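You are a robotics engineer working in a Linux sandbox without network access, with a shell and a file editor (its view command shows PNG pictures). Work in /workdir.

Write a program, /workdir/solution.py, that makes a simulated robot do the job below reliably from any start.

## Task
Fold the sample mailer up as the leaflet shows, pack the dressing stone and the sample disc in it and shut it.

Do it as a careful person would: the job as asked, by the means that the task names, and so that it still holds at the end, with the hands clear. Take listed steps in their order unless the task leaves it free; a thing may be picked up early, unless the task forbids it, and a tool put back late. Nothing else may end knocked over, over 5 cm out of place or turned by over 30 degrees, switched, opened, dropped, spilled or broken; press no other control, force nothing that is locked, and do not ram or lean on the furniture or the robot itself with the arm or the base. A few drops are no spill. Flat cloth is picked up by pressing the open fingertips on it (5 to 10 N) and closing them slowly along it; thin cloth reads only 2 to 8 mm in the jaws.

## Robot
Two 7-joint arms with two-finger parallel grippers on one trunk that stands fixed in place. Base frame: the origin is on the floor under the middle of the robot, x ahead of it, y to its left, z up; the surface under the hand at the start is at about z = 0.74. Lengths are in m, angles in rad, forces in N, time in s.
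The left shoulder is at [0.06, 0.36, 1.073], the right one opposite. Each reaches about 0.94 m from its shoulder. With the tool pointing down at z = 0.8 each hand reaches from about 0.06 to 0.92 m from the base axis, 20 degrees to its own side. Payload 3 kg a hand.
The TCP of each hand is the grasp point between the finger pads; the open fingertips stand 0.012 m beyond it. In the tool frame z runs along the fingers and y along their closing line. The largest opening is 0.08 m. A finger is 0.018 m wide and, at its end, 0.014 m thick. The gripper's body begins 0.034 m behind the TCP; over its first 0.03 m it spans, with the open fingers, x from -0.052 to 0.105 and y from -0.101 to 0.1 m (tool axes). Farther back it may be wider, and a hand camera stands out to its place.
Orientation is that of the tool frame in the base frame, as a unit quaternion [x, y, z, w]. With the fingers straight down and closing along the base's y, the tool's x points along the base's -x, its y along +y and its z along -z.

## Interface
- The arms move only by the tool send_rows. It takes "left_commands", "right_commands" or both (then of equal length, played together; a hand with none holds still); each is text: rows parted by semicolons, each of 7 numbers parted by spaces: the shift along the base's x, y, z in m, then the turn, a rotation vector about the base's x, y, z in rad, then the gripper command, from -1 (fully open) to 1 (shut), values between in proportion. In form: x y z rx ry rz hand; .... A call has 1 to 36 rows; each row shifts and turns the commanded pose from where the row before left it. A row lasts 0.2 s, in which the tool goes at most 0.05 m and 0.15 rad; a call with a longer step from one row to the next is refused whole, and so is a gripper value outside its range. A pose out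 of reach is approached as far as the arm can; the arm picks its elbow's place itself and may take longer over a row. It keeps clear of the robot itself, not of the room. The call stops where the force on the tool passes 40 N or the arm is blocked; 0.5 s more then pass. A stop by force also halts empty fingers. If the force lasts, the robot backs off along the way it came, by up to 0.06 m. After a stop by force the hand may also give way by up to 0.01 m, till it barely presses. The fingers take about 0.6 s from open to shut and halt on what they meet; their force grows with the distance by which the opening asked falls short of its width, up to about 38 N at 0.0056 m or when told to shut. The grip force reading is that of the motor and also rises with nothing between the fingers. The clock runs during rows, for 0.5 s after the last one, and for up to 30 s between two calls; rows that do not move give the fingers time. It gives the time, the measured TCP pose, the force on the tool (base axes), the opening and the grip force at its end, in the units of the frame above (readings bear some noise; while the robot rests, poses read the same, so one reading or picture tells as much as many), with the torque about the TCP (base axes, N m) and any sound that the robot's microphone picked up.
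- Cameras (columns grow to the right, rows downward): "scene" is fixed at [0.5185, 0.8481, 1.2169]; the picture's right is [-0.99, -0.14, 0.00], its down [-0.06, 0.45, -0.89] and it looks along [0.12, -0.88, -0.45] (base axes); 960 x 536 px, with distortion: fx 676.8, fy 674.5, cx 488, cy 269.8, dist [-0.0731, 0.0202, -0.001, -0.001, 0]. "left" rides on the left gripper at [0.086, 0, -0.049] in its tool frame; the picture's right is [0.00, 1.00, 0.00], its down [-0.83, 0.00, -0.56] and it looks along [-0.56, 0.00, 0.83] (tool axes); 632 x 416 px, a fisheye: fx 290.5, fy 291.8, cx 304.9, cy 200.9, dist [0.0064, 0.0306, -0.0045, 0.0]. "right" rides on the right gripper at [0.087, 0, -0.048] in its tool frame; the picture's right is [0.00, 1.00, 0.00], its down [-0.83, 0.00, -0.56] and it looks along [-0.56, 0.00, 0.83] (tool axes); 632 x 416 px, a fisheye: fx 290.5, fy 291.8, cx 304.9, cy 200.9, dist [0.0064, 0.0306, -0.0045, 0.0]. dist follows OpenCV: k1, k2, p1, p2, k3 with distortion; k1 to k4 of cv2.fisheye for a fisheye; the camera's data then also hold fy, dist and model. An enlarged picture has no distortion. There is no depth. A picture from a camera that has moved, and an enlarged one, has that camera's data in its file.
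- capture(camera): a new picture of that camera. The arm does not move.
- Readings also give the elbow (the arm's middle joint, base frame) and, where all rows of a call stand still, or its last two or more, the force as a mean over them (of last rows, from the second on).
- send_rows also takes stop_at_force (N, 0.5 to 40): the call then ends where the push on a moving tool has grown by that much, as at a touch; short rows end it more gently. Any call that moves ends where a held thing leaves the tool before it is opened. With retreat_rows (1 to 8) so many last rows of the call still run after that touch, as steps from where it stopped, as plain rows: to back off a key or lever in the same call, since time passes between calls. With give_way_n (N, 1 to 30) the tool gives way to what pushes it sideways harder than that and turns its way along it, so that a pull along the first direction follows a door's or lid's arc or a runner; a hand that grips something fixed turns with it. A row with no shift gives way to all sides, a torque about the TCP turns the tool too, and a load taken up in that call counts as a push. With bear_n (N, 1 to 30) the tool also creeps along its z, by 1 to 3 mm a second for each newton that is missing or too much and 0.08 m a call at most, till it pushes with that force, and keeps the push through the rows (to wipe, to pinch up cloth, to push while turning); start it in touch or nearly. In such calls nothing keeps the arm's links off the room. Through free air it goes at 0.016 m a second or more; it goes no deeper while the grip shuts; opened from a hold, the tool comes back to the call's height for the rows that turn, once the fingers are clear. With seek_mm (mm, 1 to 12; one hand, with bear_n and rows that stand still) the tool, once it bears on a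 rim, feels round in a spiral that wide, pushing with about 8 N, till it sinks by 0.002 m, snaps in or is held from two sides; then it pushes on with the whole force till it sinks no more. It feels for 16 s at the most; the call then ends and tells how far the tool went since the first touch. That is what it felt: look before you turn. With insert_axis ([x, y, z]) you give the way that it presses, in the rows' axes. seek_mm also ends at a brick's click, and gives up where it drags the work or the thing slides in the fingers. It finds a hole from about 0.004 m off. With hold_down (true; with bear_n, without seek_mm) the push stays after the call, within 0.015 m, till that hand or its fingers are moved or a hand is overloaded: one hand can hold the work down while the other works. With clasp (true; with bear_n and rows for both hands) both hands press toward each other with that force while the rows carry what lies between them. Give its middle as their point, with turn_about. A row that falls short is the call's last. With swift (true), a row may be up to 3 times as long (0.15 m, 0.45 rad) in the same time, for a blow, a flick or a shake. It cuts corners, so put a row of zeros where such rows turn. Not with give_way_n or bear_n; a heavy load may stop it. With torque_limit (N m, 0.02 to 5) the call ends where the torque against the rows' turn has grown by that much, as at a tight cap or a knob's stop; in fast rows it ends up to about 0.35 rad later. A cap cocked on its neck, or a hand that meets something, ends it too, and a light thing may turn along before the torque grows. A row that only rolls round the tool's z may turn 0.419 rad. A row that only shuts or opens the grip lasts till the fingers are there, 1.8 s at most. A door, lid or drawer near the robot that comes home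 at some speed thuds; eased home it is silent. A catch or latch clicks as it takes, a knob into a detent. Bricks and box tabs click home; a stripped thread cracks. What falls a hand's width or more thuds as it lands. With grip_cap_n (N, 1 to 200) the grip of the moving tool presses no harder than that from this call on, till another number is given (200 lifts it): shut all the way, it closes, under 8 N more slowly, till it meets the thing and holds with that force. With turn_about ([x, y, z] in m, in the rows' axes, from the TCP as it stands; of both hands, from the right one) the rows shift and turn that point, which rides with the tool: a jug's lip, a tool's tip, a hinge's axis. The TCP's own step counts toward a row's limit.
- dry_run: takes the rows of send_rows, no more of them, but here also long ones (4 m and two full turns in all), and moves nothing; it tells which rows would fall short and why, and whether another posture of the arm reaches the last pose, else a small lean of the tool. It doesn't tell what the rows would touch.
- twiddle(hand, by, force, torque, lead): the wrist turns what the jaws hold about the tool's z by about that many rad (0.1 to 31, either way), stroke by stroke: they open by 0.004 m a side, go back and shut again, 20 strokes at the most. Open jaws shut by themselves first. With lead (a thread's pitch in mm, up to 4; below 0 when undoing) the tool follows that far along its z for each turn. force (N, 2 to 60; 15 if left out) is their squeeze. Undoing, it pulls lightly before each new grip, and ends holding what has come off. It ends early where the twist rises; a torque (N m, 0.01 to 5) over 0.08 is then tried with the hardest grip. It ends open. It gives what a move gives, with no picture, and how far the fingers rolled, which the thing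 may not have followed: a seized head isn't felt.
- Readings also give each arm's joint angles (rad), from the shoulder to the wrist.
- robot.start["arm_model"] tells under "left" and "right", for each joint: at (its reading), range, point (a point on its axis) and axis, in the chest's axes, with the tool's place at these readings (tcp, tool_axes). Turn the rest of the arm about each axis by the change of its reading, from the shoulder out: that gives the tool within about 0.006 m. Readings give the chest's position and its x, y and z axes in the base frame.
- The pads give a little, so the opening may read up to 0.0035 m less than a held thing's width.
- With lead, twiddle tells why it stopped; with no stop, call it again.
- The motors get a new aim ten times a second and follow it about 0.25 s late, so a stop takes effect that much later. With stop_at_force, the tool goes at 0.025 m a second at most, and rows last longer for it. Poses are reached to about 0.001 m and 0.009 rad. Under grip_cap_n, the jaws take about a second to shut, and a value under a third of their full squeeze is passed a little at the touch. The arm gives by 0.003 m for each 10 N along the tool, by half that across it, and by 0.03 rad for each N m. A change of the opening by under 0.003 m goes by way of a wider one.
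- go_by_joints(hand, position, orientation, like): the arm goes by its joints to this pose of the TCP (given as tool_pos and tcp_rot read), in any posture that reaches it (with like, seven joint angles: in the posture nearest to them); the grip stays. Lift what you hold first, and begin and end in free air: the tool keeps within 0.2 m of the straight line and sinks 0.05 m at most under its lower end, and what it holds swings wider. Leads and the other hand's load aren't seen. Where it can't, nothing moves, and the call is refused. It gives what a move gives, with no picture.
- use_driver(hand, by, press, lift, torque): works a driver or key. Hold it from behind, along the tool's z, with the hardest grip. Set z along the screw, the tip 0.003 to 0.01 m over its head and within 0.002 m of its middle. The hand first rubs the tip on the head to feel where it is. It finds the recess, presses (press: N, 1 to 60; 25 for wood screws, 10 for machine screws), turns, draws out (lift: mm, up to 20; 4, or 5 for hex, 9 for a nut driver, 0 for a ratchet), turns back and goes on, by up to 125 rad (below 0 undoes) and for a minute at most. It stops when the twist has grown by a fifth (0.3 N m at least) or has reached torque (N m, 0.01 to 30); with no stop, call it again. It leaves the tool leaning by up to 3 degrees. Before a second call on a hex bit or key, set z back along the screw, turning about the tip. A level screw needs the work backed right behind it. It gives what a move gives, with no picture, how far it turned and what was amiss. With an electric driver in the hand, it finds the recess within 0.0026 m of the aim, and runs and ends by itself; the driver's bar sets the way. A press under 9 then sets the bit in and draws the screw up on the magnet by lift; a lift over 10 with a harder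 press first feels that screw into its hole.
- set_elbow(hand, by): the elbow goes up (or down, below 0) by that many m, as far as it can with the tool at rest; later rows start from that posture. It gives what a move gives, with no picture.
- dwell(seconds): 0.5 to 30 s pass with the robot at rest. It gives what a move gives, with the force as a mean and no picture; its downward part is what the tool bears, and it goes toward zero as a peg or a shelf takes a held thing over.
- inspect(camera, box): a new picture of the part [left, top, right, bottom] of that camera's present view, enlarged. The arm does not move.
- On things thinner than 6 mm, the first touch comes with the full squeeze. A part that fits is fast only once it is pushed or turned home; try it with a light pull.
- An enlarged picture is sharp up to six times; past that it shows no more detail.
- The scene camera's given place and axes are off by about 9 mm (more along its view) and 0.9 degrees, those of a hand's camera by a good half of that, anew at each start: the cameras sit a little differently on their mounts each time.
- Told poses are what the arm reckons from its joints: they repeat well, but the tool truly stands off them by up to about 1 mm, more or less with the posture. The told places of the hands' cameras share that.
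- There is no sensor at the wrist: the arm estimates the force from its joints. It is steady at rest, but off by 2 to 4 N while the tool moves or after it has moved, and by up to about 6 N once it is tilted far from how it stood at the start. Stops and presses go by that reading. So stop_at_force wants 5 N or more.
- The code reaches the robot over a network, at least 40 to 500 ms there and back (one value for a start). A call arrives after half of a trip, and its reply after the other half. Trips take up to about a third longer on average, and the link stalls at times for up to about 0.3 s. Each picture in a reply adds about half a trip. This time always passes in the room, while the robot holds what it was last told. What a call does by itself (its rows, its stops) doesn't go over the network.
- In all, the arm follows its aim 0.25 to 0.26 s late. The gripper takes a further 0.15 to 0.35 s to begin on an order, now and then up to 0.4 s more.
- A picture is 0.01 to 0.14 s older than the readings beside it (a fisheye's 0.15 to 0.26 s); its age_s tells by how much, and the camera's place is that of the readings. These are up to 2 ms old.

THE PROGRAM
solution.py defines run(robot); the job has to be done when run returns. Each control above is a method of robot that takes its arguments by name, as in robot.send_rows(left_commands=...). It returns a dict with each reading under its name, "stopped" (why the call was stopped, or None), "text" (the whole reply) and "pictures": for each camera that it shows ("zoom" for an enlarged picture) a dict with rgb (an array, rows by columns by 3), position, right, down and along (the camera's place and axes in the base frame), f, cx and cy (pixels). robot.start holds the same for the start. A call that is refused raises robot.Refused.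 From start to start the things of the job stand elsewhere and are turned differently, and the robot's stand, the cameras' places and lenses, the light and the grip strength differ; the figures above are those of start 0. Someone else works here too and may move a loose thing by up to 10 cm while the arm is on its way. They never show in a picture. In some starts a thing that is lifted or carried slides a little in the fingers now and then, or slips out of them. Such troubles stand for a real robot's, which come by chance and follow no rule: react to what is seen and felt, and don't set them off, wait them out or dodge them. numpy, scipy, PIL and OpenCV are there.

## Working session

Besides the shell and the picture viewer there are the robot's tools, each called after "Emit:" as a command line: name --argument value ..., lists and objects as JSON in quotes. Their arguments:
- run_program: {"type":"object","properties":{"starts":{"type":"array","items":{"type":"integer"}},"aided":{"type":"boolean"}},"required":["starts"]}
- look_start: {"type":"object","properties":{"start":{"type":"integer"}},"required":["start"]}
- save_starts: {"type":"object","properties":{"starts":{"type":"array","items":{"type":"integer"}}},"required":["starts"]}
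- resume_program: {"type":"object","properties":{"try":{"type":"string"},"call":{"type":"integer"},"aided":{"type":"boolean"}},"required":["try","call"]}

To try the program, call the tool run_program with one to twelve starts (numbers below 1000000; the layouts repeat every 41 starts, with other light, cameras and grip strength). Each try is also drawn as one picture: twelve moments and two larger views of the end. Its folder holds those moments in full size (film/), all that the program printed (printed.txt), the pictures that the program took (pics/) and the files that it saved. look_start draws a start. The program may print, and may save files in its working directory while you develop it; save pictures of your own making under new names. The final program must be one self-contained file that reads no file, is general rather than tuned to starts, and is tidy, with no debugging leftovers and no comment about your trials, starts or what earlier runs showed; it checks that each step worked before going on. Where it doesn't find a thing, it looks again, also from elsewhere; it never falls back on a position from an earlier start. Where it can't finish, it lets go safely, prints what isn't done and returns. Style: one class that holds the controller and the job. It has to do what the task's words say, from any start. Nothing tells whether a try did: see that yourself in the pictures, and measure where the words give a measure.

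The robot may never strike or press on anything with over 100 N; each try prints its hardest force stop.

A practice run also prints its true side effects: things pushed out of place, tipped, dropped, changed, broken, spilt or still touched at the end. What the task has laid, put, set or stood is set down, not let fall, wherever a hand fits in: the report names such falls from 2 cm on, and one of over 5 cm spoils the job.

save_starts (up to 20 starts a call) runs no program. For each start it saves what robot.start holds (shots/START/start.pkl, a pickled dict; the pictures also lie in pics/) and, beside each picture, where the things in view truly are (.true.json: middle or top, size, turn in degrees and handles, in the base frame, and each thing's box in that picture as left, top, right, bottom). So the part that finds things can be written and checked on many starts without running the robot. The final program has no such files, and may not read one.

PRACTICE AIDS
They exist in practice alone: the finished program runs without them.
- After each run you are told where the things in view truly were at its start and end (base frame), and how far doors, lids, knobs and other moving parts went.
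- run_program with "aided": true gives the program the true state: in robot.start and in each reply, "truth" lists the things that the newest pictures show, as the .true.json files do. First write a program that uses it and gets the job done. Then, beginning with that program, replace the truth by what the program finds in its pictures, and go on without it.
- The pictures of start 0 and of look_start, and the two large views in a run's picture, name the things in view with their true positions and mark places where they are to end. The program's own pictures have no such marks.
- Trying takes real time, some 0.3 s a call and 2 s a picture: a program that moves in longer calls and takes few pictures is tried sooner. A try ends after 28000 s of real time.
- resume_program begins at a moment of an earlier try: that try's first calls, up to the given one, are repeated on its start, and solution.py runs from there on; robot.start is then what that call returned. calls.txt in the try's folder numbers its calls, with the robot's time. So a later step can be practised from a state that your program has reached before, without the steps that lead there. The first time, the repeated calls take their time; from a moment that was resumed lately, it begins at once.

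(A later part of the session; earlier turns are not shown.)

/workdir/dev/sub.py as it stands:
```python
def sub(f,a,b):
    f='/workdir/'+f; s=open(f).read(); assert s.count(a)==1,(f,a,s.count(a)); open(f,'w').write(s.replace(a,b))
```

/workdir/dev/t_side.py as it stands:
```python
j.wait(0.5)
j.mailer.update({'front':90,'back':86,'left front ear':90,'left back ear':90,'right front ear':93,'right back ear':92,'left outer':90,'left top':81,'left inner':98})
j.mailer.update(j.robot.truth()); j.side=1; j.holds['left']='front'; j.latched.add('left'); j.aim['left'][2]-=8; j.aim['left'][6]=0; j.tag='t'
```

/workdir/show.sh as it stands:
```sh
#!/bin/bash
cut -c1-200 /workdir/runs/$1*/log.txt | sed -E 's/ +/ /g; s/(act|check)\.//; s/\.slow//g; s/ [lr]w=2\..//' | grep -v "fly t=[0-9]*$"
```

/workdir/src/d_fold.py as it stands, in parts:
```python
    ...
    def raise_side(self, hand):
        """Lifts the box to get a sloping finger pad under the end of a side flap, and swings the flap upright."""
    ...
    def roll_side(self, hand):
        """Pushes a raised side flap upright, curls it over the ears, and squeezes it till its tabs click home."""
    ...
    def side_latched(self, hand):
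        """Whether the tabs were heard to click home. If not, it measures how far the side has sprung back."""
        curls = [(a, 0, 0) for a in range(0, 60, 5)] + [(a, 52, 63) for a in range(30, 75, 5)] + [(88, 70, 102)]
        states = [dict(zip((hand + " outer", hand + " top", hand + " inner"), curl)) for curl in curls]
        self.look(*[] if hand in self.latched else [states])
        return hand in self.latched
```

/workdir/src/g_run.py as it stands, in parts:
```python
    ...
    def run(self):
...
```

```bash
cd /workdir && ./show.sh 083
```

```text
STEP 12raiserightside #1
#2 raise_side.hold_for.bear_down t=502 front=90 Lt=82 Li=97 Lo=90 Rfe=93 Lbe=90 Rbe=92 back=86 d=[0. 0.] 0.0 |l e=[0.1 0.1 6.5] F=[ 3 -3 16]
#3 raise_side.reach_in.fly t=507 d=[0. 0.] 0.0 |l e=[0.1 0.2 6.5] F=[ 2 -2 13]
#4 raise_side.reach_in t=508 d=[0. 0.] 0.0 |l e=[0. 0.1 6.5] F=[ 2 -2 13]
#5 raise_side t=511 d=[ 0.5 -8.4] 2.4 tilt6
#6 raise_side t=512 Ro=2 d=[-0. -8.5] 2.4 tilt6
#7 raise_side t=515 Ro=6 Rt=3 Ri=3 d=[-0.7 -0.8] 0.3 tilt1
#8 raise_side.bear_down t=516 d=[-0.7 -0.4] 0.2 |l e=[-0.6 -0.6 8. ] F=[ 0 -3 18]
#9 raise_side t=518 Ro=10 Rt=6 Ri=5 d=[-0.7 -0.4] 0.2 |l e=[-0.6 -0.6 8. ] F=[ 0 -3 17]
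#10 raise_side t=519 Ro=15 Rt=9 Ri=8 d=[-0.7 -0.4] 0.2 |l e=[-0.6 -0.6 8. ] F=[ 0 -3 18]
#11 raise_side t=520 Ro=22 d=[-0.7 -0.3] 0.2 |l e=[-0.6 -0.5 8. ] F=[ 0 -2 18]
#12 raise_side t=521 Ro=37 d=[-0.7 -0.3] 0.2 |l e=[-0.5 -0.5 7.9] F=[ 1 -2 18]
#13 raise_side t=522 Ro=52 d=[-0.7 -0.4] 0.1 |l e=[-0.5 -0.4 7.9] F=[ 1 -3 18]
#14 raise_side t=523 Ro=68 d=[-0.7 -0.3] 0.1 |l e=[-0.5 -0.5 7.9] F=[ 1 -2 18]
#15 raise_side t=525 Ro=84 d=[-0.6 -0.2] 0.1 |l e=[-0.5 -0.4 7.9] F=[ 1 -2 18]
#17 raise_side t=528 Ro=66 Rt=4 Ri=3 d=[-0.5 -0.3] 0.1 |l e=[-0.5 -0.4 7.9] F=[ 1 -1 18]
#18 raise_side t=530 Ro=44 Rt=1 Ri=1 d=[-0.4 -0.2] 0.1 |l e=[-0.4 -0.3 7.9] F=[ 0 -1 17]
#19 raise_side t=531 d=[-0.2 -0.1] 0.1 |l e=[-0.4 -0.2 7.9] F=[ 1 -2 18]
#20 look.view_from.fly t=534 d=[-0.1 -0.1] 0.0 |l e=[-0.3 -0.1 7.9] F=[ 2 -1 16]
#23 look.view_from.fly t=538 d=[-0.1 0. ] 0.0 |l e=[-0.3 -0.1 7.8] F=[-1 -1 19]
LOOK1 12raiserightside 0.012 #25 [573.9 -3.1 -90. ] d=[-2.1 -5.6] 1.0 lid=6/1 tuck=-4/0
STEP 13rollrightsideo #25
#26 roll_side.hold_for.bear_down t=540 d=[-2.1 -5.5] 0.9 |l e=[-0.2 -0.1 6.5] F=[ 0 1 15]
#27 roll_side.bear_down t=541 d=[-2.1 -5.5] 0.9 |l e=[-0.2 0.1 8. ] F=[-1 0 18]
#28 roll_side.reach_in.fly t=546 d=[-2.1 -5.3] 0.9 |l e=[-0.1 0.1 7.9] F=[-1 1 20]
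#29 roll_side.reach_in t=547 d=[-2.1 -5.3] 0.9 |l e=[-0.1 0.1 7.9] F=[ 0 0 19]
#30 roll_side t=548 d=[-2.1 -5.3] 0.9 |l e=[-0.3 0.5 7.9] F=[ 0 0 18]
#31 roll_side t=550 Ro=48 d=[-2.1 -5.2] 1.0 |l e=[-0.3 0.6 7.9] F=[ 0 1 18]
#32 roll_side t=551 Ro=59 d=[-2.1 -5.1] 1.0 |l e=[-0.3 0.4 7.9] F=[ 0 1 17]
#33 roll_side t=552 Ro=71 d=[-2. -5.3] 0.9 |l e=[-0.3 0.4 7.9] F=[-1 1 17]
#34 roll_side t=553 Ro=82 d=[-2.1 -5.3] 0.9 |l e=[-0.3 0.3 7.9] F=[ 2 1 16]
#35 roll_side t=554 Ro=86 d=[-2.1 -5.2] 0.9 |l e=[-0.3 0.4 7.9] F=[ 3 2 16]
#36 roll_side t=555 Ro=90 Rt=5 Ri=4 d=[-2.1 -5.3] 0.9 |l e=[-0.3 0.3 7.9] F=[ 2 1 17]
#37 roll_side t=556 Rt=13 Ri=10 d=[-2.1 -5.1] 1.0 |l e=[-0.4 0.3 7.9] F=[ 3 1 17]
#38 roll_side t=558 Rt=30 Ri=12 d=[-2.4 -4.9] 1.2 |l e=[-0.5 0.4 7.9] F=[ 3 1 17]
#39 roll_side t=559 Rt=50 d=[-2.5 -4.9] 1.2 |l e=[-0.5 0.5 7.9] F=[ 2 0 17]
#40 roll_side t=560 Rt=68 Ri=11 d=[-2.5 -4.9] 1.2 |l e=[-0.5 0.5 7.9] F=[ 3 1 17]
#41 roll_side t=561 Rt=93 Ri=9 d=[-2.4 -4.8] 1.3 |l e=[-0.5 0.5 7.9] F=[ 3 0 17]
#42 roll_side t=563 Rbe=89 Rt=98 Ri=53 d=[-2.4 -4.8] 1.2 |l e=[-0.5 0.5 7.8] F=[ 2 1 17]
#43 roll_side.bear_down t=564 d=[-2.3 -4.8] 1.2 |l e=[-0.5 0.5 3.5] F=[2 3 6]
#44 roll_side.grip t=566 Rfe=90 Rt=70 Ri=110 d=[-1.2 -4.5] 0.9 |l e=[0.7 0.2 3.5] F=[5 3 6] |r e=[1.3 0.1 2.3] F=[ 0 -3 7] rw=9.0
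#45 roll_side.grip t=568 Ri=107 d=[-1.2 -4.6] 0.9 |l e=[0.6 0.1 3.5] F=[5 3 6]
#46 roll_side t=570 d=[-1.2 -4.6] 0.9 |l e=[0.6 0.1 3.5] F=[5 4 5] |r e=[0.2 0.5 4.7] F=[ 2 -4 12]
#47 roll_side.grip t=571 front=89 Rt=76 Ri=104 d=[-1.2 -4.6] 0.9 |l e=[ 0.5 -0.1 3.5] F=[4 4 5] |r e=[1. 0.3 4.2] F=[ 3 -3 10] rw=9.4
#48 roll_side.grip t=573 Ri=102 d=[-1.6 -4.6] 0.9 OFF right [ 545.9 -91.1 27. -180. 0. 0. 12.6] [-0. -1.1 4.3 0.4 -0.3 -0. ] [0.635, 0.562, -0.115, 2.173, 0.147, 0.40
#49 roll_side t=574 Rt=83 Ri=96 d=[-1.7 -4.6] 0.9 |l e=[ 0.3 -0.1 3.5] F=[4 4 4] |r e=[-0.3 0.9 5. ] F=[-1 -4 11] TEXT ['heard: click, click']
#50 roll_side t=575 d=[-1.8 -4.6] 0.9 |l e=[ 0.2 -0.1 3.5] F=[5 2 6]
#51 roll_side.grip t=577 d=[-2. -4.6] 0.9
#52 roll_side t=578 d=[-2.1 -4.6] 0.9
#53 side_latched.look.view_from.fly t=581 d=[-2.1 -4.6] 1.0
#56 side_latched.look.view_from.fly t=585 d=[-2. -4.8] 1.0 |l e=[-0.3 -0.3 3.3] F=[ 3 -2 6]
LOOK2 13rollrightsideo 0.018 #58 [574.5 -1.7 -89.6] d=[-0.7 -5.3] 0.6 back=79/86 lid=11/1 tuck=-5/0
#59 release t=588 d=[-1.4 -6.2] 0.8
#60 release.let_go.grip t=590 d=[-1.3 -6.4] 0.8
#61 release.let_go t=591 d=[-1.3 -6.4] 0.8
#62 rest.fly t=594 d=[-1.3 -6.4] 0.8
PRINT The mailer is folded, packed and shut.
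```

```bash
cd /workdir && cat dev/t_side.py - <<'E' | ./mk.sh
j.mailer['y']+=4.5; j.mailer['x']+=4
j.raise_side('right'); j.roll_side('right')
E
```

```text
(no output)
```

Emit:
resume_program --try "078_start193" --call 234 --aided true

```text
start 193: the program ran to its end; ended at 560 s after 29 calls; force stops 0; side effects: sample box front is still touched; picture: runs/084_start193/film.png
truly, at the start (base frame, m): sample mailer middle [0.655, -0.153, 0.741], turned 128.0 degrees; dressing stone middle [0.824, -0.355, 0.748], turned -138.0 degrees; sample mailer inside top [0.652, -0.155, 0.743], turned 128.0 degrees; sample disc middle [0.666, 0.231, 0.748], turned -96.0 degrees; sample mailer right front ear middle [0.651, -0.012, 0.741], turned to -0.0 degrees (shut 90.0, open 0.0); sample mailer right inner wall middle [0.538, -0.002, 0.741], turned to 0.0 degrees (shut 90.0, open 0.0); sample mailer right wall top middle [0.558, -0.028, 0.741], turned to 0.0 degrees (shut 90.0, open 0.0); sample mailer right outer wall middle [0.579, -0.055, 0.741], turned to -0.0 degrees (shut 90.0, open 0.0); sample mailer front wall middle [0.721, -0.101, 0.741], turned to 0.0 degrees (shut 90.0, open 0.0); sample mailer right back ear middle [0.52, -0.114, 0.741], turned to 0.0 degrees (shut 90.0, open 0.0)
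truly, at the end (base frame, m): sample mailer middle [0.569, 0.0, 0.742], turned -89.0 degrees; dressing stone middle [0.676, -0.46, 0.748], turned -138.0 degrees; sample mailer inside top [0.573, 0.001, 0.743], turned -89.0 degrees; sample disc middle [0.665, 0.459, 0.748], turned -96.0 degrees; sample mailer right wall top middle [0.571, -0.09, 0.803], turned to 83.1 degrees (shut 90.0, open 0.0); sample mailer front wall middle [0.515, -0.001, 0.772], turned to 89.3 degrees (shut 90.0, open 0.0); sample mailer right front ear middle [0.541, -0.09, 0.771], turned to 89.5 degrees (shut 90.0, open 0.0); sample mailer right inner wall middle [0.571, -0.086, 0.773], turned to 96.1 degrees (shut 90.0, open 0.0); sample mailer left wall top middle [0.568, 0.091, 0.803], turned to 82.3 degrees (shut 90.0, open 0.0); sample mailer left inner wall middle [0.568, 0.087, 0.773], turned to 97.0 degrees (shut 90.0, open 0.0); sample mailer right outer wall middle [0.571, -0.093, 0.772], turned to 89.6 degrees (shut 90.0, open 0.0); sample mailer left outer wall middle [0.568, 0.094, 0.772], turned to 89.6 degrees (shut 90.0, open 0.0); sample mailer right lid wing middle [0.633, -0.103, 0.855], turned to 0.1 degrees (shut 90.0, open 0.0); sample mailer left back ear middle [0.6, 0.091, 0.772], turned to 89.5 degrees (shut 90.0, open 0.0); sample mailer lid middle [0.631, 0.002, 0.855], turned to 0.8 degrees (shut 90.0, open 0.0); sample mailer back wall middle [0.626, 0.002, 0.772], turned to 85.8 degrees (shut 90.0, open 0.0)
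truly, parts that move: sample mailer right front ear turns from 90 (shut) to 0 (open) degrees: -0 at the start, -0 to 92.7 on the way, 89.5 at the end; sample mailer right inner wall turns from 90 (shut) to 0 (open) degrees: 0 at the start, 0 to 110.3 on the way, 96.1 at the end; sample mailer right wall top turns from 90 (shut) to 0 (open) degrees: 0 at the start, 0 to 98 on the way, 83.1 at the end; sample mailer right outer wall turns from 90 (shut) to 0 (open) degrees: -0 at the start, -0 to 90.5 on the way, 89.6 at the end; sample mailer front wall turns from 90 (shut) to 0 (open) degrees: 0 at the start, 0 to 90.4 on the way, 89.3 at the end; sample mailer right back ear turns from 90 (shut) to 0 (open) degrees: 0 at the start, 0 to 91.6 on the way, 89.5 at the end; sample mailer left wall top turns from 90 (shut) to 0 (open) degrees: 82.3 at the start, 82.3 to 82.3 on the way, 82.3 at the end; sample mailer left inner wall turns from 90 (shut) to 0 (open) degrees: 97 at the start, 97 to 97 on the way, 97 at the end
```

```bash
cd /workdir && ./show.sh 084 | cut -c1-130; cat dev/t_side.py - <<'E' | ./mk.sh
j.mailer['y']-=4.5; j.mailer['x']-=4
j.raise_side('right'); j.roll_side('right')
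E
```

```text
#2 raise_side.hold_for.bear_down t=502 front=90 Lt=82 Li=97 Lo=90 Rfe=93 Lbe=90 Rbe=92 back=86 d=[ 4.4 -4.1] 0.0 |l e=[0.1 0.1 6.5
#4 raise_side.reach_in t=508 d=[ 4.4 -4. ] 0.0 |l e=[0. 0.1 6.5] F=[ 2 -2 13]
#5 raise_side t=511 d=[ 4.7 -14.9] 3.1 tilt6
#6 raise_side t=513 Ro=2 d=[ 4. -7.6] 0.5 tilt7
#7 raise_side t=515 Ro=7 Rt=4 Ri=3 d=[ 4.5 -4.7] -0.1 tilt1
#8 raise_side.bear_down t=517 d=[ 4.5 -4.4] -0.1 |l e=[-0.1 0. 8. ] F=[ 1 -3 18]
#9 raise_side t=522 Ro=85 Rt=8 Ri=7 d=[ 4.4 -4.3] -0.1 |l e=[-0.1 0. 7.9] F=[ 3 -3 21]
#11 raise_side t=528 Ro=44 Rt=1 Ri=1 d=[ 4.5 -4.2] -0.0 |l e=[-0.2 -0.2 7.9] F=[ 3 -1 20]
#12 roll_side.hold_for.bear_down t=528 d=[ 4.5 -4.1] -0.0 |l e=[-0.2 -0.2 6.5] F=[ 1 -1 16]
#13 roll_side.bear_down t=529 d=[ 4.5 -4.2] -0.1 tilt1 |l e=[-0.2 -0.3 8. ] F=[ 3 0 17]
#15 roll_side.reach_in t=535 d=[ 4.5 -4.1] -0.0 tilt1 |l e=[-0.2 -0.2 7.9] F=[ 4 -1 18]
#16 roll_side t=539 Ro=89 d=[ 4.5 -4.2] -0.1 tilt1 |l e=[-0.3 -0.3 7.9] F=[ 1 -1 18]
#17 roll_side t=542 Rt=69 Ri=11 d=[ 4.3 -3.6] 0.1 tilt1 |l e=[-0.4 -0.1 7.9] F=[ 0 2 17]
#18 roll_side t=543 Rt=91 d=[ 4.4 -3.3] 0.2 |l e=[-0.4 0. 7.9] F=[-1 -1 20]
#19 roll_side t=546 Rbe=90 Rt=98 Ri=47 d=[ 4.4 -3.2] 0.2 |l e=[-0.4 0.1 7.9] F=[ 0 0 18]
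#20 roll_side.bear_down t=547 d=[ 4.4 -3.5] -0.0 |l e=[-0.4 -0.1 3.5] F=[3 3 7]
#21 roll_side.grip t=549 Rfe=90 Rt=70 Ri=110 d=[ 2. -2.4] 0.4 |l e=[-2.3 0.3 3.2] F=[-2 1 7] |r e=[4.1 0.8 2.1] F=[ 4 -2 7] rw=9.0
#22 roll_side.grip t=550 Ri=106 d=[ 2.2 -2.5] 0.3 |l e=[-2.2 0.3 3.2] F=[-2 2 7]
#23 roll_side t=552 d=[ 2.2 -2.4] 0.4 |l e=[-2.2 0.3 3.2] F=[-2 2 7] |r e=[ 2.6 -0. 4.9] F=[ 1 -3 11]
#24 roll_side.grip t=553 Ri=109 d=[ 1.9 -2.4] 0.4 |l e=[-2.4 0.4 3.2] F=[-2 2 6] |r e=[4. 0.1 4.4] F=[ 6 -4 14] rw=9.0
#25 roll_side.grip t=555 Rt=83 Ri=96 d=[ 2. -2.4] 0.4 |l e=[-2.4 0.4 3.2] F=[-1 2 7] |r e=[2.3 0.4 3.3] F=[ 2 -1 8] TEXT ['heard: 
#26 roll_side t=556 d=[ 2. -2.4] 0.4 |l e=[-2.4 0.4 3.2] F=[-1 2 7] |r e=[2.1 0.5 5.3] F=[ 2 -3 12] rw=13.7
#27 roll_side t=557 d=[ 2. -2.5] 0.3 |l e=[-2.4 0.3 3.2] F=[-2 2 6]
#28 roll_side.grip t=559 d=[ 2.5 -2.7] 0.2 |l e=[-1.8 0.3 3.2] F=[-1 2 8]
#29 roll_side t=560 d=[ 2.9 -2.9] 0.1 |l e=[-1.3 0. 3.4] F=[0 2 7]
```

Emit:
resume_program --try "078_start193" --call 234 --aided true

```text
start 193: the program ran to its end; ended at 564 s after 32 calls; force stops 0; side effects: sample box front is still touched; picture: runs/085_start193/film.png
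truly, at the start (base frame, m): sample mailer middle [0.655, -0.153, 0.741], turned 128.0 degrees; dressing stone middle [0.824, -0.355, 0.748], turned -138.0 degrees; sample mailer inside top [0.652, -0.155, 0.743], turned 128.0 degrees; sample disc middle [0.666, 0.231, 0.748], turned -96.0 degrees; sample mailer right front ear middle [0.651, -0.012, 0.741], turned to -0.0 degrees (shut 90.0, open 0.0); sample mailer right inner wall middle [0.538, -0.002, 0.741], turned to 0.0 degrees (shut 90.0, open 0.0); sample mailer right wall top middle [0.558, -0.028, 0.741], turned to 0.0 degrees (shut 90.0, open 0.0); sample mailer right outer wall middle [0.579, -0.055, 0.741], turned to -0.0 degrees (shut 90.0, open 0.0); sample mailer front wall middle [0.721, -0.101, 0.741], turned to 0.0 degrees (shut 90.0, open 0.0); sample mailer right back ear middle [0.52, -0.114, 0.741], turned to 0.0 degrees (shut 90.0, open 0.0)
truly, at the end (base frame, m): sample mailer middle [0.569, -0.002, 0.742], turned -89.0 degrees; dressing stone middle [0.676, -0.46, 0.748], turned -138.0 degrees; sample mailer inside top [0.573, -0.002, 0.743], turned -89.0 degrees; sample disc middle [0.665, 0.459, 0.748], turned -96.0 degrees; sample mailer right wall top middle [0.57, -0.092, 0.803], turned to 82.6 degrees (shut 90.0, open 0.0); sample mailer front wall middle [0.514, -0.003, 0.772], turned to 89.2 degrees (shut 90.0, open 0.0); sample mailer right front ear middle [0.539, -0.093, 0.771], turned to 89.5 degrees (shut 90.0, open 0.0); sample mailer left wall top middle [0.567, 0.088, 0.803], turned to 82.3 degrees (shut 90.0, open 0.0); sample mailer left inner wall middle [0.567, 0.084, 0.773], turned to 97.0 degrees (shut 90.0, open 0.0); sample mailer right inner wall middle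 [0.57, -0.088, 0.773], turned to 96.6 degrees (shut 90.0, open 0.0); sample mailer right outer wall middle [0.57, -0.095, 0.772], turned to 89.6 degrees (shut 90.0, open 0.0); sample mailer left outer wall middle [0.567, 0.092, 0.772], turned to 89.6 degrees (shut 90.0, open 0.0); sample mailer left back ear middle [0.6, 0.089, 0.772], turned to 89.5 degrees (shut 90.0, open 0.0); sample mailer right lid wing middle [0.632, -0.105, 0.855], turned to 0.1 degrees (shut 90.0, open 0.0); sample mailer back wall middle [0.625, -0.001, 0.772], turned to 85.7 degrees (shut 90.0, open 0.0); sample mailer lid middle [0.63, -0.001, 0.855], turned to 0.8 degrees (shut 90.0, open 0.0)
truly, parts that move: sample mailer right front ear turns from 90 (shut) to 0 (open) degrees: -0 at the start, -0 to 92.7 on the way, 89.5 at the end; sample mailer right inner wall turns from 90 (shut) to 0 (open) degrees: 0 at the start, 0 to 110.4 on the way, 96.6 at the end; sample mailer right wall top turns from 90 (shut) to 0 (open) degrees: 0 at the start, 0 to 97.5 on the way, 82.6 at the end; sample mailer right outer wall turns from 90 (shut) to 0 (open) degrees: -0 at the start, -0 to 90.5 on the way, 89.6 at the end; sample mailer front wall turns from 90 (shut) to 0 (open) degrees: 0 at the start, 0 to 90.4 on the way, 89.2 at the end; sample mailer right back ear turns from 90 (shut) to 0 (open) degrees: 0 at the start, 0 to 91.7 on the way, 89.5 at the end; sample mailer left wall top turns from 90 (shut) to 0 (open) degrees: 82.3 at the start, 82.3 to 82.3 on the way, 82.3 at the end; sample mailer left inner wall turns from 90 (shut) to 0 (open) degrees: 97 at the start, 97 to 97 on the way, 97 at the end
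```

```bash
cd /workdir && ./show.sh 085 | cut -c1-130
```

```text
#2 raise_side.hold_for.bear_down t=502 front=90 Lt=82 Li=97 Lo=90 Rfe=93 Lbe=90 Rbe=92 back=86 d=[-4.4 4.1] 0.0 |l e=[0.1 0.1 6.5]
#4 raise_side.reach_in t=508 d=[-4.4 4.1] 0.0 |l e=[0. 0.1 6.5] F=[ 2 -2 12]
#5 raise_side t=511 d=[-4. -4.5] 2.3 tilt6
#6 raise_side t=513 d=[-4.2 -4.3] 2.5 tilt6
#7 raise_side t=515 Ro=5 Rt=2 Ri=2 d=[-5.4 3.7] 0.2
#8 raise_side.bear_down t=517 d=[-5.2 3.8] 0.2 |l e=[-0.8 -0.3 8. ] F=[ 1 -2 18]
#9 raise_side t=522 Ro=81 Rt=8 Ri=7 d=[-5.2 3.9] 0.1 |l e=[-0.8 -0.1 7.7] F=[ 2 -3 21]
#11 raise_side t=527 Ro=42 Rt=1 Ri=1 d=[-5.1 4.1] 0.0 |l e=[-0.7 0. 7.7] F=[ 1 -2 20]
#12 roll_side.hold_for.bear_down t=528 d=[-5. 4.1] 0.0 |l e=[-0.7 0. 6.5] F=[ 2 -1 16]
#13 roll_side.bear_down t=528 d=[-4.9 4.1] 0.0 |l e=[-0.7 0.1 8. ] F=[ 1 -2 21]
#15 roll_side.reach_in t=533 d=[-4.6 4.3] 0.0 |l e=[-0.6 0.2 7.9] F=[ 1 -2 22]
#16 roll_side t=537 Ro=84 Rt=3 d=[-4.5 4.5] 0.0 |l e=[-0.5 0.2 7.9] F=[ 0 -2 22]
#17 roll_side t=540 Ro=90 Rt=66 Ri=11 d=[-4.8 4.8] 0.2 |l e=[-0.5 0.4 7.9] F=[ 0 -1 20]
#18 roll_side t=542 Rt=94 d=[-4.7 4.8] 0.2 |l e=[-0.5 0.5 8.1] F=[-1 1 20]
#19 roll_side t=544 Rfe=89 Rbe=89 Ro=89 Rt=98 Ri=56 d=[-4.5 4.8] 0.2 |l e=[-0.4 0.5 8. ] F=[ 0 0 20]
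#20 roll_side.bear_down t=545 d=[-4.5 4.5] 0.1 |l e=[-0.4 0.2 3.5] F=[1 3 8]
#21 roll_side.grip t=547 Rt=70 Ri=110 d=[-2. 4.8] 0.3 |l e=[ 2.4 -0.5 3.5] F=[7 3 5] |r e=[ 0.2 -0.4 2.7] F=[-2 -3 8] rw=9.0
#22 roll_side.grip t=549 Ri=107 d=[-2.4 4.4] 0.1 |l e=[ 1.9 -0.7 3.5] F=[6 1 6]
#23 roll_side t=551 d=[-2.4 4.4] 0.1 |l e=[ 1.8 -0.5 3.5] F=[6 3 5] |r e=[-0.3 0.2 4.6] F=[-2 -4 11]
#24 roll_side.grip t=552 Rt=72 d=[-2.5 4.5] 0.1 |l e=[ 1.6 -0.5 3.5] F=[4 2 5] |r e=[-0.5 0.5 4.7] F=[-3 -3 11] rw=9.0
#25 roll_side.grip t=554 Rt=70 d=[-2.6 4.3] -0.0 |l e=[ 1.4 -0.6 3.5] F=[6 2 6] OFF right [ 537.7 -93.9 27. -179.1 0. 0. 12.6] [ 0
#26 roll_side t=555 d=[-2.6 4.3] -0.0 |l e=[ 1.4 -0.6 3.4] F=[7 3 5] |r e=[-1.1 0.4 6.6] F=[-6 -4 14]
#27 roll_side.grip t=557 Rt=77 Ri=103 d=[-2.3 4.6] 0.1 |l e=[ 1.7 -0.7 3.4] F=[7 3 4] |r e=[0. 0.7 6.3] F=[-3 -6 15] rw=9.0
#28 roll_side.grip t=559 d=[-3. 4.5] -0.0 |l e=[ 1.1 -0.6 3.4] F=[5 0 6] OFF right [ 537.7 -93.9 25. -179.1 0. 0. 12.6] [ 0.4 0.1 
#29 roll_side t=560 Rt=83 Ri=97 d=[-3.2 4.5] 0.0 |l e=[ 0.9 -0.6 3.4] F=[6 2 5] |r e=[-0.6 0.3 6.2] F=[-2 -2 12] TEXT ['heard: cli
#30 roll_side t=561 d=[-3.1 4.4] -0.1 |l e=[ 0.9 -0.6 3.4] F=[6 0 6]
#31 roll_side.grip t=563 d=[-3.4 4.5] 0.0 |l e=[ 0.6 -0.6 3.4] F=[4 1 6]
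#32 roll_side t=564 d=[-3.4 4.5] 0.0 |l e=[ 0.4 -0.7 3.4] F=[3 1 7]
```

```bash
cd /workdir && python3 - <<'E'
exec(open('dev/sub.py').read())
sub('src/d_fold.py','[(a, 0, 0) for a in range(0, 60, 5)]','[(a, 0, 0) for a in range(25, 60, 5)]')
E
./mk.sh <<'E'
j.limit=4; j.run()
E
```

```text
(no output)
```

Emit:
run_program --starts '[187,190,193,196,200,201]' --aided true

```text
start 187: the program ran to its end; ended at 923 s after 436 calls; force stops 0; side effects: none; picture: runs/086_start187/film.png
truly, at the start (base frame, m): sample mailer middle [0.503, -0.196, 0.741], turned 6.0 degrees; dressing stone middle [0.552, -0.452, 0.748], turned 147.0 degrees; sample mailer inside top [0.503, -0.192, 0.743], turned 6.0 degrees; sample disc middle [0.61, 0.074, 0.748], turned -94.0 degrees; sample mailer right lid wing middle [0.589, -0.018, 0.741], turned to 0.0 degrees (shut 90.0, open 0.0); sample mailer tuck flap middle [0.476, 0.049, 0.741], turned to -0.0 degrees (shut 90.0, open 0.0); sample mailer lid middle [0.485, -0.029, 0.741], turned to -0.0 degrees (shut 90.0, open 0.0); sample mailer left front ear middle [0.399, -0.291, 0.741], turned to -0.0 degrees (shut 90.0, open 0.0); sample mailer right back ear middle [0.607, -0.101, 0.741], turned to 0.0 degrees (shut 90.0, open 0.0); sample mailer front wall middle [0.512, -0.279, 0.741], turned to 0.0 degrees (shut 90.0, open 0.0); sample mailer back wall middle [0.494, -0.112, 0.741], turned to -0.0 degrees (shut 90.0, open 0.0); sample mailer left outer wall middle [0.38, -0.209, 0.741], turned to -0.0 degrees (shut 90.0, open 0.0); sample mailer left wall top middle [0.346, -0.213, 0.741], turned to -0.0 degrees (shut 90.0, open 0.0); sample mailer left inner wall middle [0.313,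 -0.217, 0.741], turned to -0.0 degrees (shut 90.0, open 0.0); sample mailer left lid wing middle [0.381, -0.04, 0.741], turned to 0.0 degrees (shut 90.0, open 0.0); sample mailer right outer wall middle [0.626, -0.182, 0.741], turned to -0.0 degrees (shut 90.0, open 0.0)
truly, at the end (base frame, m): sample mailer left wall top middle [0.452, 0.091, 0.802], turned to 90.6 degrees (shut 90.0, open 0.0); sample mailer right wall top middle [0.448, -0.089, 0.803], turned to 87.5 degrees (shut 90.0, open 0.0); sample mailer left outer wall middle [0.452, 0.094, 0.772], turned to 89.6 degrees (shut 90.0, open 0.0); sample mailer right outer wall middle [0.448, -0.093, 0.772], turned to 89.5 degrees (shut 90.0, open 0.0); sample mailer left lid wing middle [0.452, 0.081, 0.779], turned to 95.8 degrees (shut 90.0, open 0.0); sample mailer left inner wall middle [0.452, 0.087, 0.772], turned to 88.7 degrees (shut 90.0, open 0.0); sample mailer right lid wing middle [0.449, -0.08, 0.779], turned to 93.6 degrees (shut 90.0, open 0.0); sample mailer right inner wall middle [0.448, -0.085, 0.773], turned to 91.8 degrees (shut 90.0, open 0.0); sample mailer lid middle [0.45, 0.001, 0.802], turned to 89.9 degrees (shut 90.0, open 0.0); sample mailer back wall middle [0.503, 0.0, 0.772], turned to 91.1 degrees (shut 90.0, open 0.0); sample mailer tuck flap middle [0.399, 0.002, 0.774], turned to 89.7 degrees (shut 90.0, open 0.0); sample mailer front wall middle [0.396, 0.002, 0.772], turned to 89.2 degrees (shut 90.0, open 0.0)
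truly, parts that move: sample mailer right lid wing turns from 90 (shut) to 0 (open) degrees: 0 at the start, 0 to 160.1 on the way, 93.6 at the end; sample mailer tuck flap turns from 90 (shut) to 0 (open) degrees: -0 at the start, -0 to 110.8 on the way, 89.7 at the end; sample mailer lid turns from 90 (shut) to 0 (open) degrees: -0 at the start, -108.8 to 89.9 on the way, 89.9 at the end; sample mailer left front ear turns from 90 (shut) to 0 (open) degrees: -0 at the start, -26 to 162.9 on the way, 89.6 at the end; sample mailer right back ear turns from 90 (shut) to 0 (open) degrees: 0 at the start, -35.4 to 162.3 on the way, 89.5 at the end; sample mailer front wall turns from 90 (shut) to 0 (open) degrees: 0 at the start, -3.3 to 147.4 on the way, 89.2 at the end; sample mailer back wall turns from 90 (shut) to 0 (open) degrees: -0 at the start, -0 to 149.9 on the way, 91.1 at the end; sample mailer left outer wall turns from 90 (shut) to 0 (open) degrees: -0 at the start, -0.7 to 90.6 on the way, 89.6 at the end

start 190: the program ran to its end; ended at 958 s after 435 calls; force stops 0; side effects: none; picture: runs/086_start190/film.png
truly, at the start (base frame, m): sample mailer middle [0.513, -0.126, 0.741], turned -79.0 degrees; dressing stone middle [0.636, -0.335, 0.748], turned 59.0 degrees; sample mailer inside top [0.517, -0.125, 0.743], turned -79.0 degrees; sample disc middle [0.53, 0.202, 0.748], turned 22.0 degrees; sample mailer left inner wall middle [0.477, 0.062, 0.741], turned to 0.0 degrees (shut 90.0, open 0.0); sample mailer left wall top middle [0.483, 0.029, 0.741], turned to 0.0 degrees (shut 90.0, open 0.0); sample mailer left back ear middle [0.573, 0.001, 0.741], turned to 0.0 degrees (shut 90.0, open 0.0); sample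 mailer left outer wall middle [0.49, -0.004, 0.741], turned to -0.0 degrees (shut 90.0, open 0.0); sample mailer left lid wing middle [0.658, 0.008, 0.741], turned to 0.0 degrees (shut 90.0, open 0.0); sample mailer left front ear middle [0.41, -0.03, 0.741], turned to -0.0 degrees (shut 90.0, open 0.0); sample mailer right front ear middle [0.453, -0.253, 0.741], turned to -0.0 degrees (shut 90.0, open 0.0); sample mailer back wall middle [0.596, -0.11, 0.741], turned to -0.0 degrees (shut 90.0, open 0.0); sample mailer right outer wall middle [0.536, -0.248, 0.741], turned to -0.0 degrees (shut 90.0, open 0.0); sample mailer right wall top middle [0.542, -0.281, 0.741], turned to 0.0 degrees (shut 90.0, open 0.0); sample mailer right inner wall middle [0.549, -0.314, 0.741], turned to 0.0 degrees (shut 90.0, open 0.0); sample mailer front wall middle [0.43, -0.142, 0.741], turned to 0.0 degrees (shut 90.0, open 0.0)
truly, at the end (base frame, m): sample mailer right wall top middle [0.563, -0.091, 0.803], turned to 84.4 degrees (shut 90.0, open 0.0); sample mailer left wall top middle [0.571, 0.089, 0.803], turned to 82.4 degrees (shut 90.0, open 0.0); sample mailer right outer wall middle [0.563, -0.095, 0.772], turned to 89.6 degrees (shut 90.0, open 0.0); sample mailer left outer wall middle [0.571, 0.092, 0.772], turned to 89.6 degrees (shut 90.0, open 0.0); sample mailer right inner wall middle [0.563, -0.087, 0.773], turned to 94.9 degrees (shut 90.0, open 0.0); sample mailer left inner wall middle [0.571, 0.085, 0.773], turned to 96.9 degrees (shut 90.0, open 0.0); sample mailer lid middle [0.568, -0.001, 0.801], turned to 90.1 degrees (shut 90.0, open 0.0); sample mailer tuck flap middle [0.516, 0.001, 0.773], turned to 89.5 degrees (shut 90.0, open 0.0);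 sample mailer front wall middle [0.513, 0.001, 0.772], turned to 89.3 degrees (shut 90.0, open 0.0)
truly, parts that move: sample mailer left inner wall turns from 90 (shut) to 0 (open) degrees: 0 at the start, 0 to 110.8 on the way, 96.9 at the end; sample mailer left wall top turns from 90 (shut) to 0 (open) degrees: 0 at the start, -0.3 to 98.9 on the way, 82.4 at the end; sample mailer left back ear turns from 90 (shut) to 0 (open) degrees: 0 at the start, -34.3 to 161.3 on the way, 89.5 at the end; sample mailer left outer wall turns from 90 (shut) to 0 (open) degrees: -0 at the start, -0.6 to 90.5 on the way, 89.6 at the end; sample mailer left lid wing turns from 90 (shut) to 0 (open) degrees: 0 at the start, 0 to 164.7 on the way, 96.3 at the end; sample mailer left front ear turns from 90 (shut) to 0 (open) degrees: -0 at the start, -22.6 to 161.5 on the way, 89.5 at the end; sample mailer right front ear turns from 90 (shut) to 0 (open) degrees: -0 at the start, -22.6 to 158.6 on the way, 89.5 at the end; sample mailer back wall turns from 90 (shut) to 0 (open) degrees: -0 at the start, -0 to 149.7 on the way, 91.1 at the end

start 193: the program ran to its end; ended at 964 s after 469 calls; force stops 0; side effects: none; picture: runs/086_start193/film.png
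truly, at the start (base frame, m): sample mailer middle [0.655, -0.153, 0.741], turned 128.0 degrees; dressing stone middle [0.824, -0.355, 0.748], turned -138.0 degrees; sample mailer inside top [0.652, -0.155, 0.743], turned 128.0 degrees; sample disc middle [0.666, 0.231, 0.748], turned -96.0 degrees; sample mailer right front ear middle [0.651, -0.012, 0.741], turned to -0.0 degrees (shut 90.0, open 0.0); sample mailer right inner wall middle [0.538, -0.002, 0.741], turned to 0.0 degrees (shut 90.0, open 0.0); sample mailer right wall top middle [0.558, -0.028, 0.741], turned to 0.0 degrees (shut 90.0, open 0.0); sample mailer right outer wall middle [0.579, -0.055, 0.741], turned to -0.0 degrees (shut 90.0, open 0.0); sample mailer front wall middle [0.721, -0.101, 0.741], turned to 0.0 degrees (shut 90.0, open 0.0); sample mailer right back ear middle [0.52, -0.114, 0.741], turned to 0.0 degrees (shut 90.0, open 0.0)
truly, at the end (base frame, m): sample mailer middle [0.573, -0.001, 0.741], turned -92.0 degrees; sample mailer right wall top middle [0.57, -0.091, 0.803], turned to 88.6 degrees (shut 90.0, open 0.0); sample mailer left wall top middle [0.575, 0.089, 0.803], turned to 85.5 degrees (shut 90.0, open 0.0); sample mailer right outer wall middle [0.57, -0.095, 0.772], turned to 89.5 degrees (shut 90.0, open 0.0); sample mailer left outer wall middle [0.575, 0.092, 0.772], turned to 89.6 degrees (shut 90.0, open 0.0); sample mailer right lid wing middle [0.571, -0.081, 0.78], turned to 94.2 degrees (shut 90.0, open 0.0); sample mailer right inner wall middle [0.57, -0.087, 0.773], turned to 90.7 degrees (shut 90.0, open 0.0); sample mailer left lid wing middle [0.575, 0.079, 0.78], turned to 94.6 degrees (shut 90.0, open 0.0); sample mailer lid middle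 [0.573, -0.001, 0.802], turned to 89.6 degrees (shut 90.0, open 0.0); sample mailer tuck flap middle [0.521, 0.0, 0.774], turned to 90.0 degrees (shut 90.0, open 0.0); sample mailer front wall middle [0.518, 0.0, 0.772], turned to 89.4 degrees (shut 90.0, open 0.0)
truly, parts that move: sample mailer right front ear turns from 90 (shut) to 0 (open) degrees: -0 at the start, -24 to 159.8 on the way, 89.5 at the end; sample mailer right inner wall turns from 90 (shut) to 0 (open) degrees: 0 at the start, 0 to 110.5 on the way, 90.7 at the end; sample mailer right wall top turns from 90 (shut) to 0 (open) degrees: 0 at the start, -0.3 to 99 on the way, 88.6 at the end; sample mailer right outer wall turns from 90 (shut) to 0 (open) degrees: -0 at the start, -0.6 to 90.5 on the way, 89.5 at the end; sample mailer front wall turns from 90 (shut) to 0 (open) degrees: 0 at the start, -1.1 to 146.7 on the way, 89.4 at the end; sample mailer right back ear turns from 90 (shut) to 0 (open) degrees: 0 at the start, -33.1 to 159.2 on the way, 89.5 at the end; sample mailer lid turns from 90 (shut) to 0 (open) degrees: -0 at the start, -110.1 to 89.6 on the way, 89.6 at the end; sample mailer back wall turns from 90 (shut) to 0 (open) degrees: -0 at the start, -0 to 149.4 on the way, 91 at the end

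start 196: the program ran to its end; ended at 941 s after 442 calls; force stops 1, the hardest at 40 N; side effects: none; picture: runs/086_start196/film.png
truly, at the start (base frame, m): sample mailer middle [0.561, -0.122, 0.741], turned -99.0 degrees; dressing stone middle [0.77, -0.335, 0.748], turned 152.0 degrees; sample mailer inside top [0.565, -0.122, 0.743], turned -99.0 degrees; sample disc middle [0.684, 0.196, 0.748], turned 62.0 degrees; sample mailer left inner wall middle [0.59, 0.067, 0.741], turned to 0.0 degrees (shut 90.0, open 0.0); sample mailer left wall top middle [0.585, 0.034, 0.741], turned to 0.0 degrees (shut 90.0, open 0.0); sample mailer left outer wall middle [0.58, 0.001, 0.741], turned to -0.0 degrees (shut 90.0, open 0.0); sample mailer left front ear middle [0.496, 0.003, 0.741], turned to -0.0 degrees (shut 90.0, open 0.0); sample mailer left back ear middle [0.66, -0.022, 0.741], turned to 0.0 degrees (shut 90.0, open 0.0); sample mailer left lid wing middle [0.743, -0.044, 0.741], turned to 0.0 degrees (shut 90.0, open 0.0); sample mailer front wall middle [0.478, -0.109, 0.741], turned to 0.0 degrees (shut 90.0, open 0.0)
truly, at the end (base frame, m): sample mailer left wall top middle [0.569, 0.092, 0.803], turned to 84.5 degrees (shut 90.0, open 0.0); sample mailer right wall top middle [0.569, -0.089, 0.803], turned to 85.7 degrees (shut 90.0, open 0.0); sample mailer left outer wall middle [0.569, 0.095, 0.772], turned to 89.6 degrees (shut 90.0, open 0.0); sample mailer right outer wall middle [0.569, -0.092, 0.772], turned to 89.6 degrees (shut 90.0, open 0.0); sample mailer left lid wing middle [0.569, 0.082, 0.78], turned to 94.3 degrees (shut 90.0, open 0.0); sample mailer right lid wing middle [0.569, -0.079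, 0.78], turned to 94.6 degrees (shut 90.0, open 0.0); sample mailer right inner wall middle [0.569, -0.085, 0.773], turned to 93.6 degrees (shut 90.0, open 0.0); sample mailer lid middle [0.569, 0.001, 0.802], turned to 89.5 degrees (shut 90.0, open 0.0); sample mailer tuck flap middle [0.517, 0.001, 0.774], turned to 90.1 degrees (shut 90.0, open 0.0); sample mailer front wall middle [0.514, 0.001, 0.772], turned to 89.3 degrees (shut 90.0, open 0.0); sample mailer back wall middle [0.622, 0.001, 0.772], turned to 91.1 degrees (shut 90.0, open 0.0)
truly, parts that move: sample mailer left inner wall turns from 90 (shut) to 0 (open) degrees: 0 at the start, 0 to 109.4 on the way, 94.8 at the end; sample mailer left wall top turns from 90 (shut) to 0 (open) degrees: 0 at the start, 0 to 98.9 on the way, 84.5 at the end; sample mailer left outer wall turns from 90 (shut) to 0 (open) degrees: -0 at the start, -0 to 90.5 on the way, 89.6 at the end; sample mailer left front ear turns from 90 (shut) to 0 (open) degrees: -0 at the start, -22.1 to 156 on the way, 89.5 at the end; sample mailer left back ear turns from 90 (shut) to 0 (open) degrees: 0 at the start, -27.8 to 161.6 on the way, 89.5 at the end; sample mailer left lid wing turns from 90 (shut) to 0 (open) degrees: 0 at the start, 0 to 161.7 on the way, 94.3 at the end; sample mailer front wall turns from 90 (shut) to 0 (open) degrees: 0 at the start, -2.1 to 146.1 on the way, 89.3 at the end; sample mailer right outer wall turns from 90 (shut) to 0 (open) degrees: -0 at the start, -0.8 to 90.5 on the way, 89.6 at the end

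start 200: the program ran to its end; ended at 934 s after 430 calls; force stops 0; side effects: none; picture: runs/086_start200/film.png
truly, at the start (base frame, m): sample mailer middle [0.525, -0.096, 0.741], turned -126.0 degrees; dressing stone middle [0.518, -0.416, 0.748], turned 113.0 degrees; sample mailer inside top [0.528, -0.098, 0.743], turned -126.0 degrees; sample disc middle [0.507, 0.195, 0.748], turned 81.0 degrees; sample mailer right lid wing middle [0.599, -0.279, 0.741], turned to 0.0 degrees (shut 90.0, open 0.0); sample mailer left front ear middle [0.525, 0.045, 0.741], turned to -0.0 degrees (shut 90.0, open 0.0); sample mailer left inner wall middle [0.637, 0.059, 0.741], turned to 0.0 degrees (shut 90.0, open 0.0); sample mailer left wall top middle [0.618, 0.032, 0.741], turned to 0.0 degrees (shut 90.0, open 0.0); sample mailer left outer wall middle [0.598, 0.005, 0.741], turned to -0.0 degrees (shut 90.0, open 0.0); sample mailer right back ear middle [0.525, -0.236, 0.741], turned to 0.0 degrees (shut 90.0, open 0.0); sample mailer tuck flap middle [0.724, -0.241, 0.741], turned to -0.0 degrees (shut 90.0, open 0.0); sample mailer lid middle [0.66, -0.194, 0.741], turned to -0.0 degrees (shut 90.0, open 0.0); sample mailer left back ear middle [0.659, -0.053, 0.741], turned to 0.0 degrees (shut 90.0, open 0.0); sample mailer front wall middle [0.457, -0.046, 0.741], turned to 0.0 degrees (shut 90.0, open 0.0); sample mailer back wall middle [0.593, -0.146, 0.741], turned to -0.0 degrees (shut 90.0, open 0.0); sample mailer right wall top middle [0.432, -0.223, 0.741], turned to 0.0 degrees (shut 90.0, open 0.0)
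truly, at the end (base frame, m): sample mailer middle [0.555, -0.001, 0.741], turned -91.0 degrees; sample mailer right wall top middle [0.553, -0.091, 0.803], turned to 80.5 degrees (shut 90.0, open 0.0); sample mailer left wall top middle [0.557, 0.089, 0.803], turned to 80.8 degrees (shut 90.0, open 0.0); sample mailer right outer wall middle [0.553, -0.094, 0.772], turned to 89.6 degrees (shut 90.0, open 0.0); sample mailer left outer wall middle [0.557, 0.093, 0.772], turned to 89.6 degrees (shut 90.0, open 0.0); sample mailer right inner wall middle [0.553, -0.087, 0.774], turned to 98.7 degrees (shut 90.0, open 0.0); sample mailer left lid wing middle [0.558, 0.079, 0.779], turned to 94.8 degrees (shut 90.0, open 0.0); sample mailer lid middle [0.556, -0.001, 0.802], turned to 89.9 degrees (shut 90.0, open 0.0); sample mailer tuck flap middle [0.504, 0.0, 0.774], turned to 89.7 degrees (shut 90.0, open 0.0); sample mailer front wall middle [0.501, 0.0, 0.772], turned to 89.3 degrees (shut 90.0, open 0.0); sample mailer back wall middle [0.609, -0.002, 0.772], turned to 91.0 degrees (shut 90.0, open 0.0)
truly, parts that move: sample mailer right lid wing turns from 90 (shut) to 0 (open) degrees: 0 at the start, 0 to 161.1 on the way, 94.2 at the end; sample mailer left front ear turns from 90 (shut) to 0 (open) degrees: -0 at the start, -26.5 to 159.4 on the way, 89.5 at the end; sample mailer left inner wall turns from 90 (shut) to 0 (open) degrees: 0 at the start, 0 to 99.6 on the way, 98.5 at the end; sample mailer left wall top turns from 90 (shut) to 0 (open) degrees: 0 at the start, 0 to 98.8 on the way, 80.8 at the end; sample mailer left outer wall turns from 90 (shut) to 0 (open) degrees: -0 at the start, -0 to 90.5 on the way, 89.6 at the end; sample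 mailer right back ear turns from 90 (shut) to 0 (open) degrees: 0 at the start, -27.8 to 157.9 on the way, 89.5 at the end; sample mailer tuck flap turns from 90 (shut) to 0 (open) degrees: -0 at the start, -2.7 to 111.1 on the way, 89.7 at the end; sample mailer lid turns from 90 (shut) to 0 (open) degrees: -0 at the start, -107.8 to 89.9 on the way, 89.9 at the end

start 201: the program ran to its end; ended at 975 s after 436 calls; force stops 0; side effects: none; picture: runs/086_start201/film.png
truly, at the start (base frame, m): sample mailer middle [0.671, -0.065, 0.741], turned 112.0 degrees; dressing stone middle [0.676, -0.407, 0.748], turned 128.0 degrees; sample mailer inside top [0.667, -0.066, 0.743], turned 112.0 degrees; sample disc middle [0.615, 0.223, 0.748], turned -119.0 degrees; sample mailer left lid wing middle [0.554, -0.224, 0.741], turned to 0.0 degrees (shut 90.0, open 0.0); sample mailer right inner wall middle [0.6, 0.113, 0.741], turned to 0.0 degrees (shut 90.0, open 0.0); sample mailer right wall top middle [0.612, 0.082, 0.741], turned to 0.0 degrees (shut 90.0, open 0.0); sample mailer tuck flap middle [0.442, -0.156, 0.741], turned to -0.0 degrees (shut 90.0, open 0.0); sample mailer right outer wall middle [0.625, 0.051, 0.741], turned to -0.0 degrees (shut 90.0, open 0.0); sample mailer right back ear middle [0.551, 0.01, 0.741], turned to 0.0 degrees (shut 90.0, open 0.0); sample mailer lid middle [0.515, -0.127, 0.741], turned to -0.0 degrees (shut 90.0, open 0.0); sample mailer left back ear middle [0.636, -0.201, 0.741], turned to 0.0 degrees (shut 90.0, open 0.0); sample mailer right lid wing middle [0.476, -0.03, 0.741], turned to 0.0 degrees (shut 90.0, open 0.0); sample mailer right front ear middle [0.706, 0.072, 0.741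], turned to -0.0 degrees (shut 90.0, open 0.0); sample mailer back wall middle [0.592, -0.096, 0.741], turned to -0.0 degrees (shut 90.0, open 0.0); sample mailer left wall top middle [0.729, -0.211, 0.741], turned to 0.0 degrees (shut 90.0, open 0.0)
truly, at the end (base frame, m): sample mailer right wall top middle [0.567, -0.093, 0.803], turned to 82.2 degrees (shut 90.0, open 0.0); sample mailer left wall top middle [0.571, 0.087, 0.803], turned to 84.4 degrees (shut 90.0, open 0.0); sample mailer right outer wall middle [0.567, -0.096, 0.772], turned to 89.6 degrees (shut 90.0, open 0.0); sample mailer right inner wall middle [0.567, -0.089, 0.773], turned to 97.1 degrees (shut 90.0, open 0.0); sample mailer left outer wall middle [0.571, 0.091, 0.772], turned to 89.6 degrees (shut 90.0, open 0.0); sample mailer right lid wing middle [0.568, -0.083, 0.779], turned to 95.0 degrees (shut 90.0, open 0.0); sample mailer left inner wall middle [0.571, 0.083, 0.773], turned to 94.9 degrees (shut 90.0, open 0.0); sample mailer left lid wing middle [0.572, 0.077, 0.779], turned to 95.1 degrees (shut 90.0, open 0.0); sample mailer lid middle [0.57, -0.003, 0.802], turned to 90.0 degrees (shut 90.0, open 0.0); sample mailer tuck flap middle [0.518, -0.002, 0.774], turned to 89.6 degrees (shut 90.0, open 0.0); sample mailer front wall middle [0.515, -0.002, 0.772], turned to 89.4 degrees (shut 90.0, open 0.0)
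truly, parts that move: sample mailer left lid wing turns from 90 (shut) to 0 (open) degrees: 0 at the start, 0 to 162.3 on the way, 95.1 at the end; sample mailer right inner wall turns from 90 (shut) to 0 (open) degrees: 0 at the start, 0 to 110 on the way, 97.1 at the end; sample mailer right wall top turns from 90 (shut) to 0 (open) degrees: 0 at the start, -0.4 to 99 on the way, 82.2 at the end; sample mailer tuck flap turns from 90 (shut) to 0 (open) degrees: -0 at the start, -5 to 110.5 on the way, 89.6 at the end; sample mailer right outer wall turns from 90 (shut) to 0 (open) degrees: -0 at the start, -0.6 to 90.5 on the way, 89.6 at the end; sample mailer right back ear turns from 90 (shut) to 0 (open) degrees: 0 at the start, -29.9 to 159.2 on the way, 89.5 at the end; sample mailer lid turns from 90 (shut) to 0 (open) degrees: -0 at the start, -108.2 to 90 on the way, 90 at the end; sample mailer left back ear turns from 90 (shut) to 0 (open) degrees: 0 at the start, -29.9 to 161.3 on the way, 89.5 at the end
```

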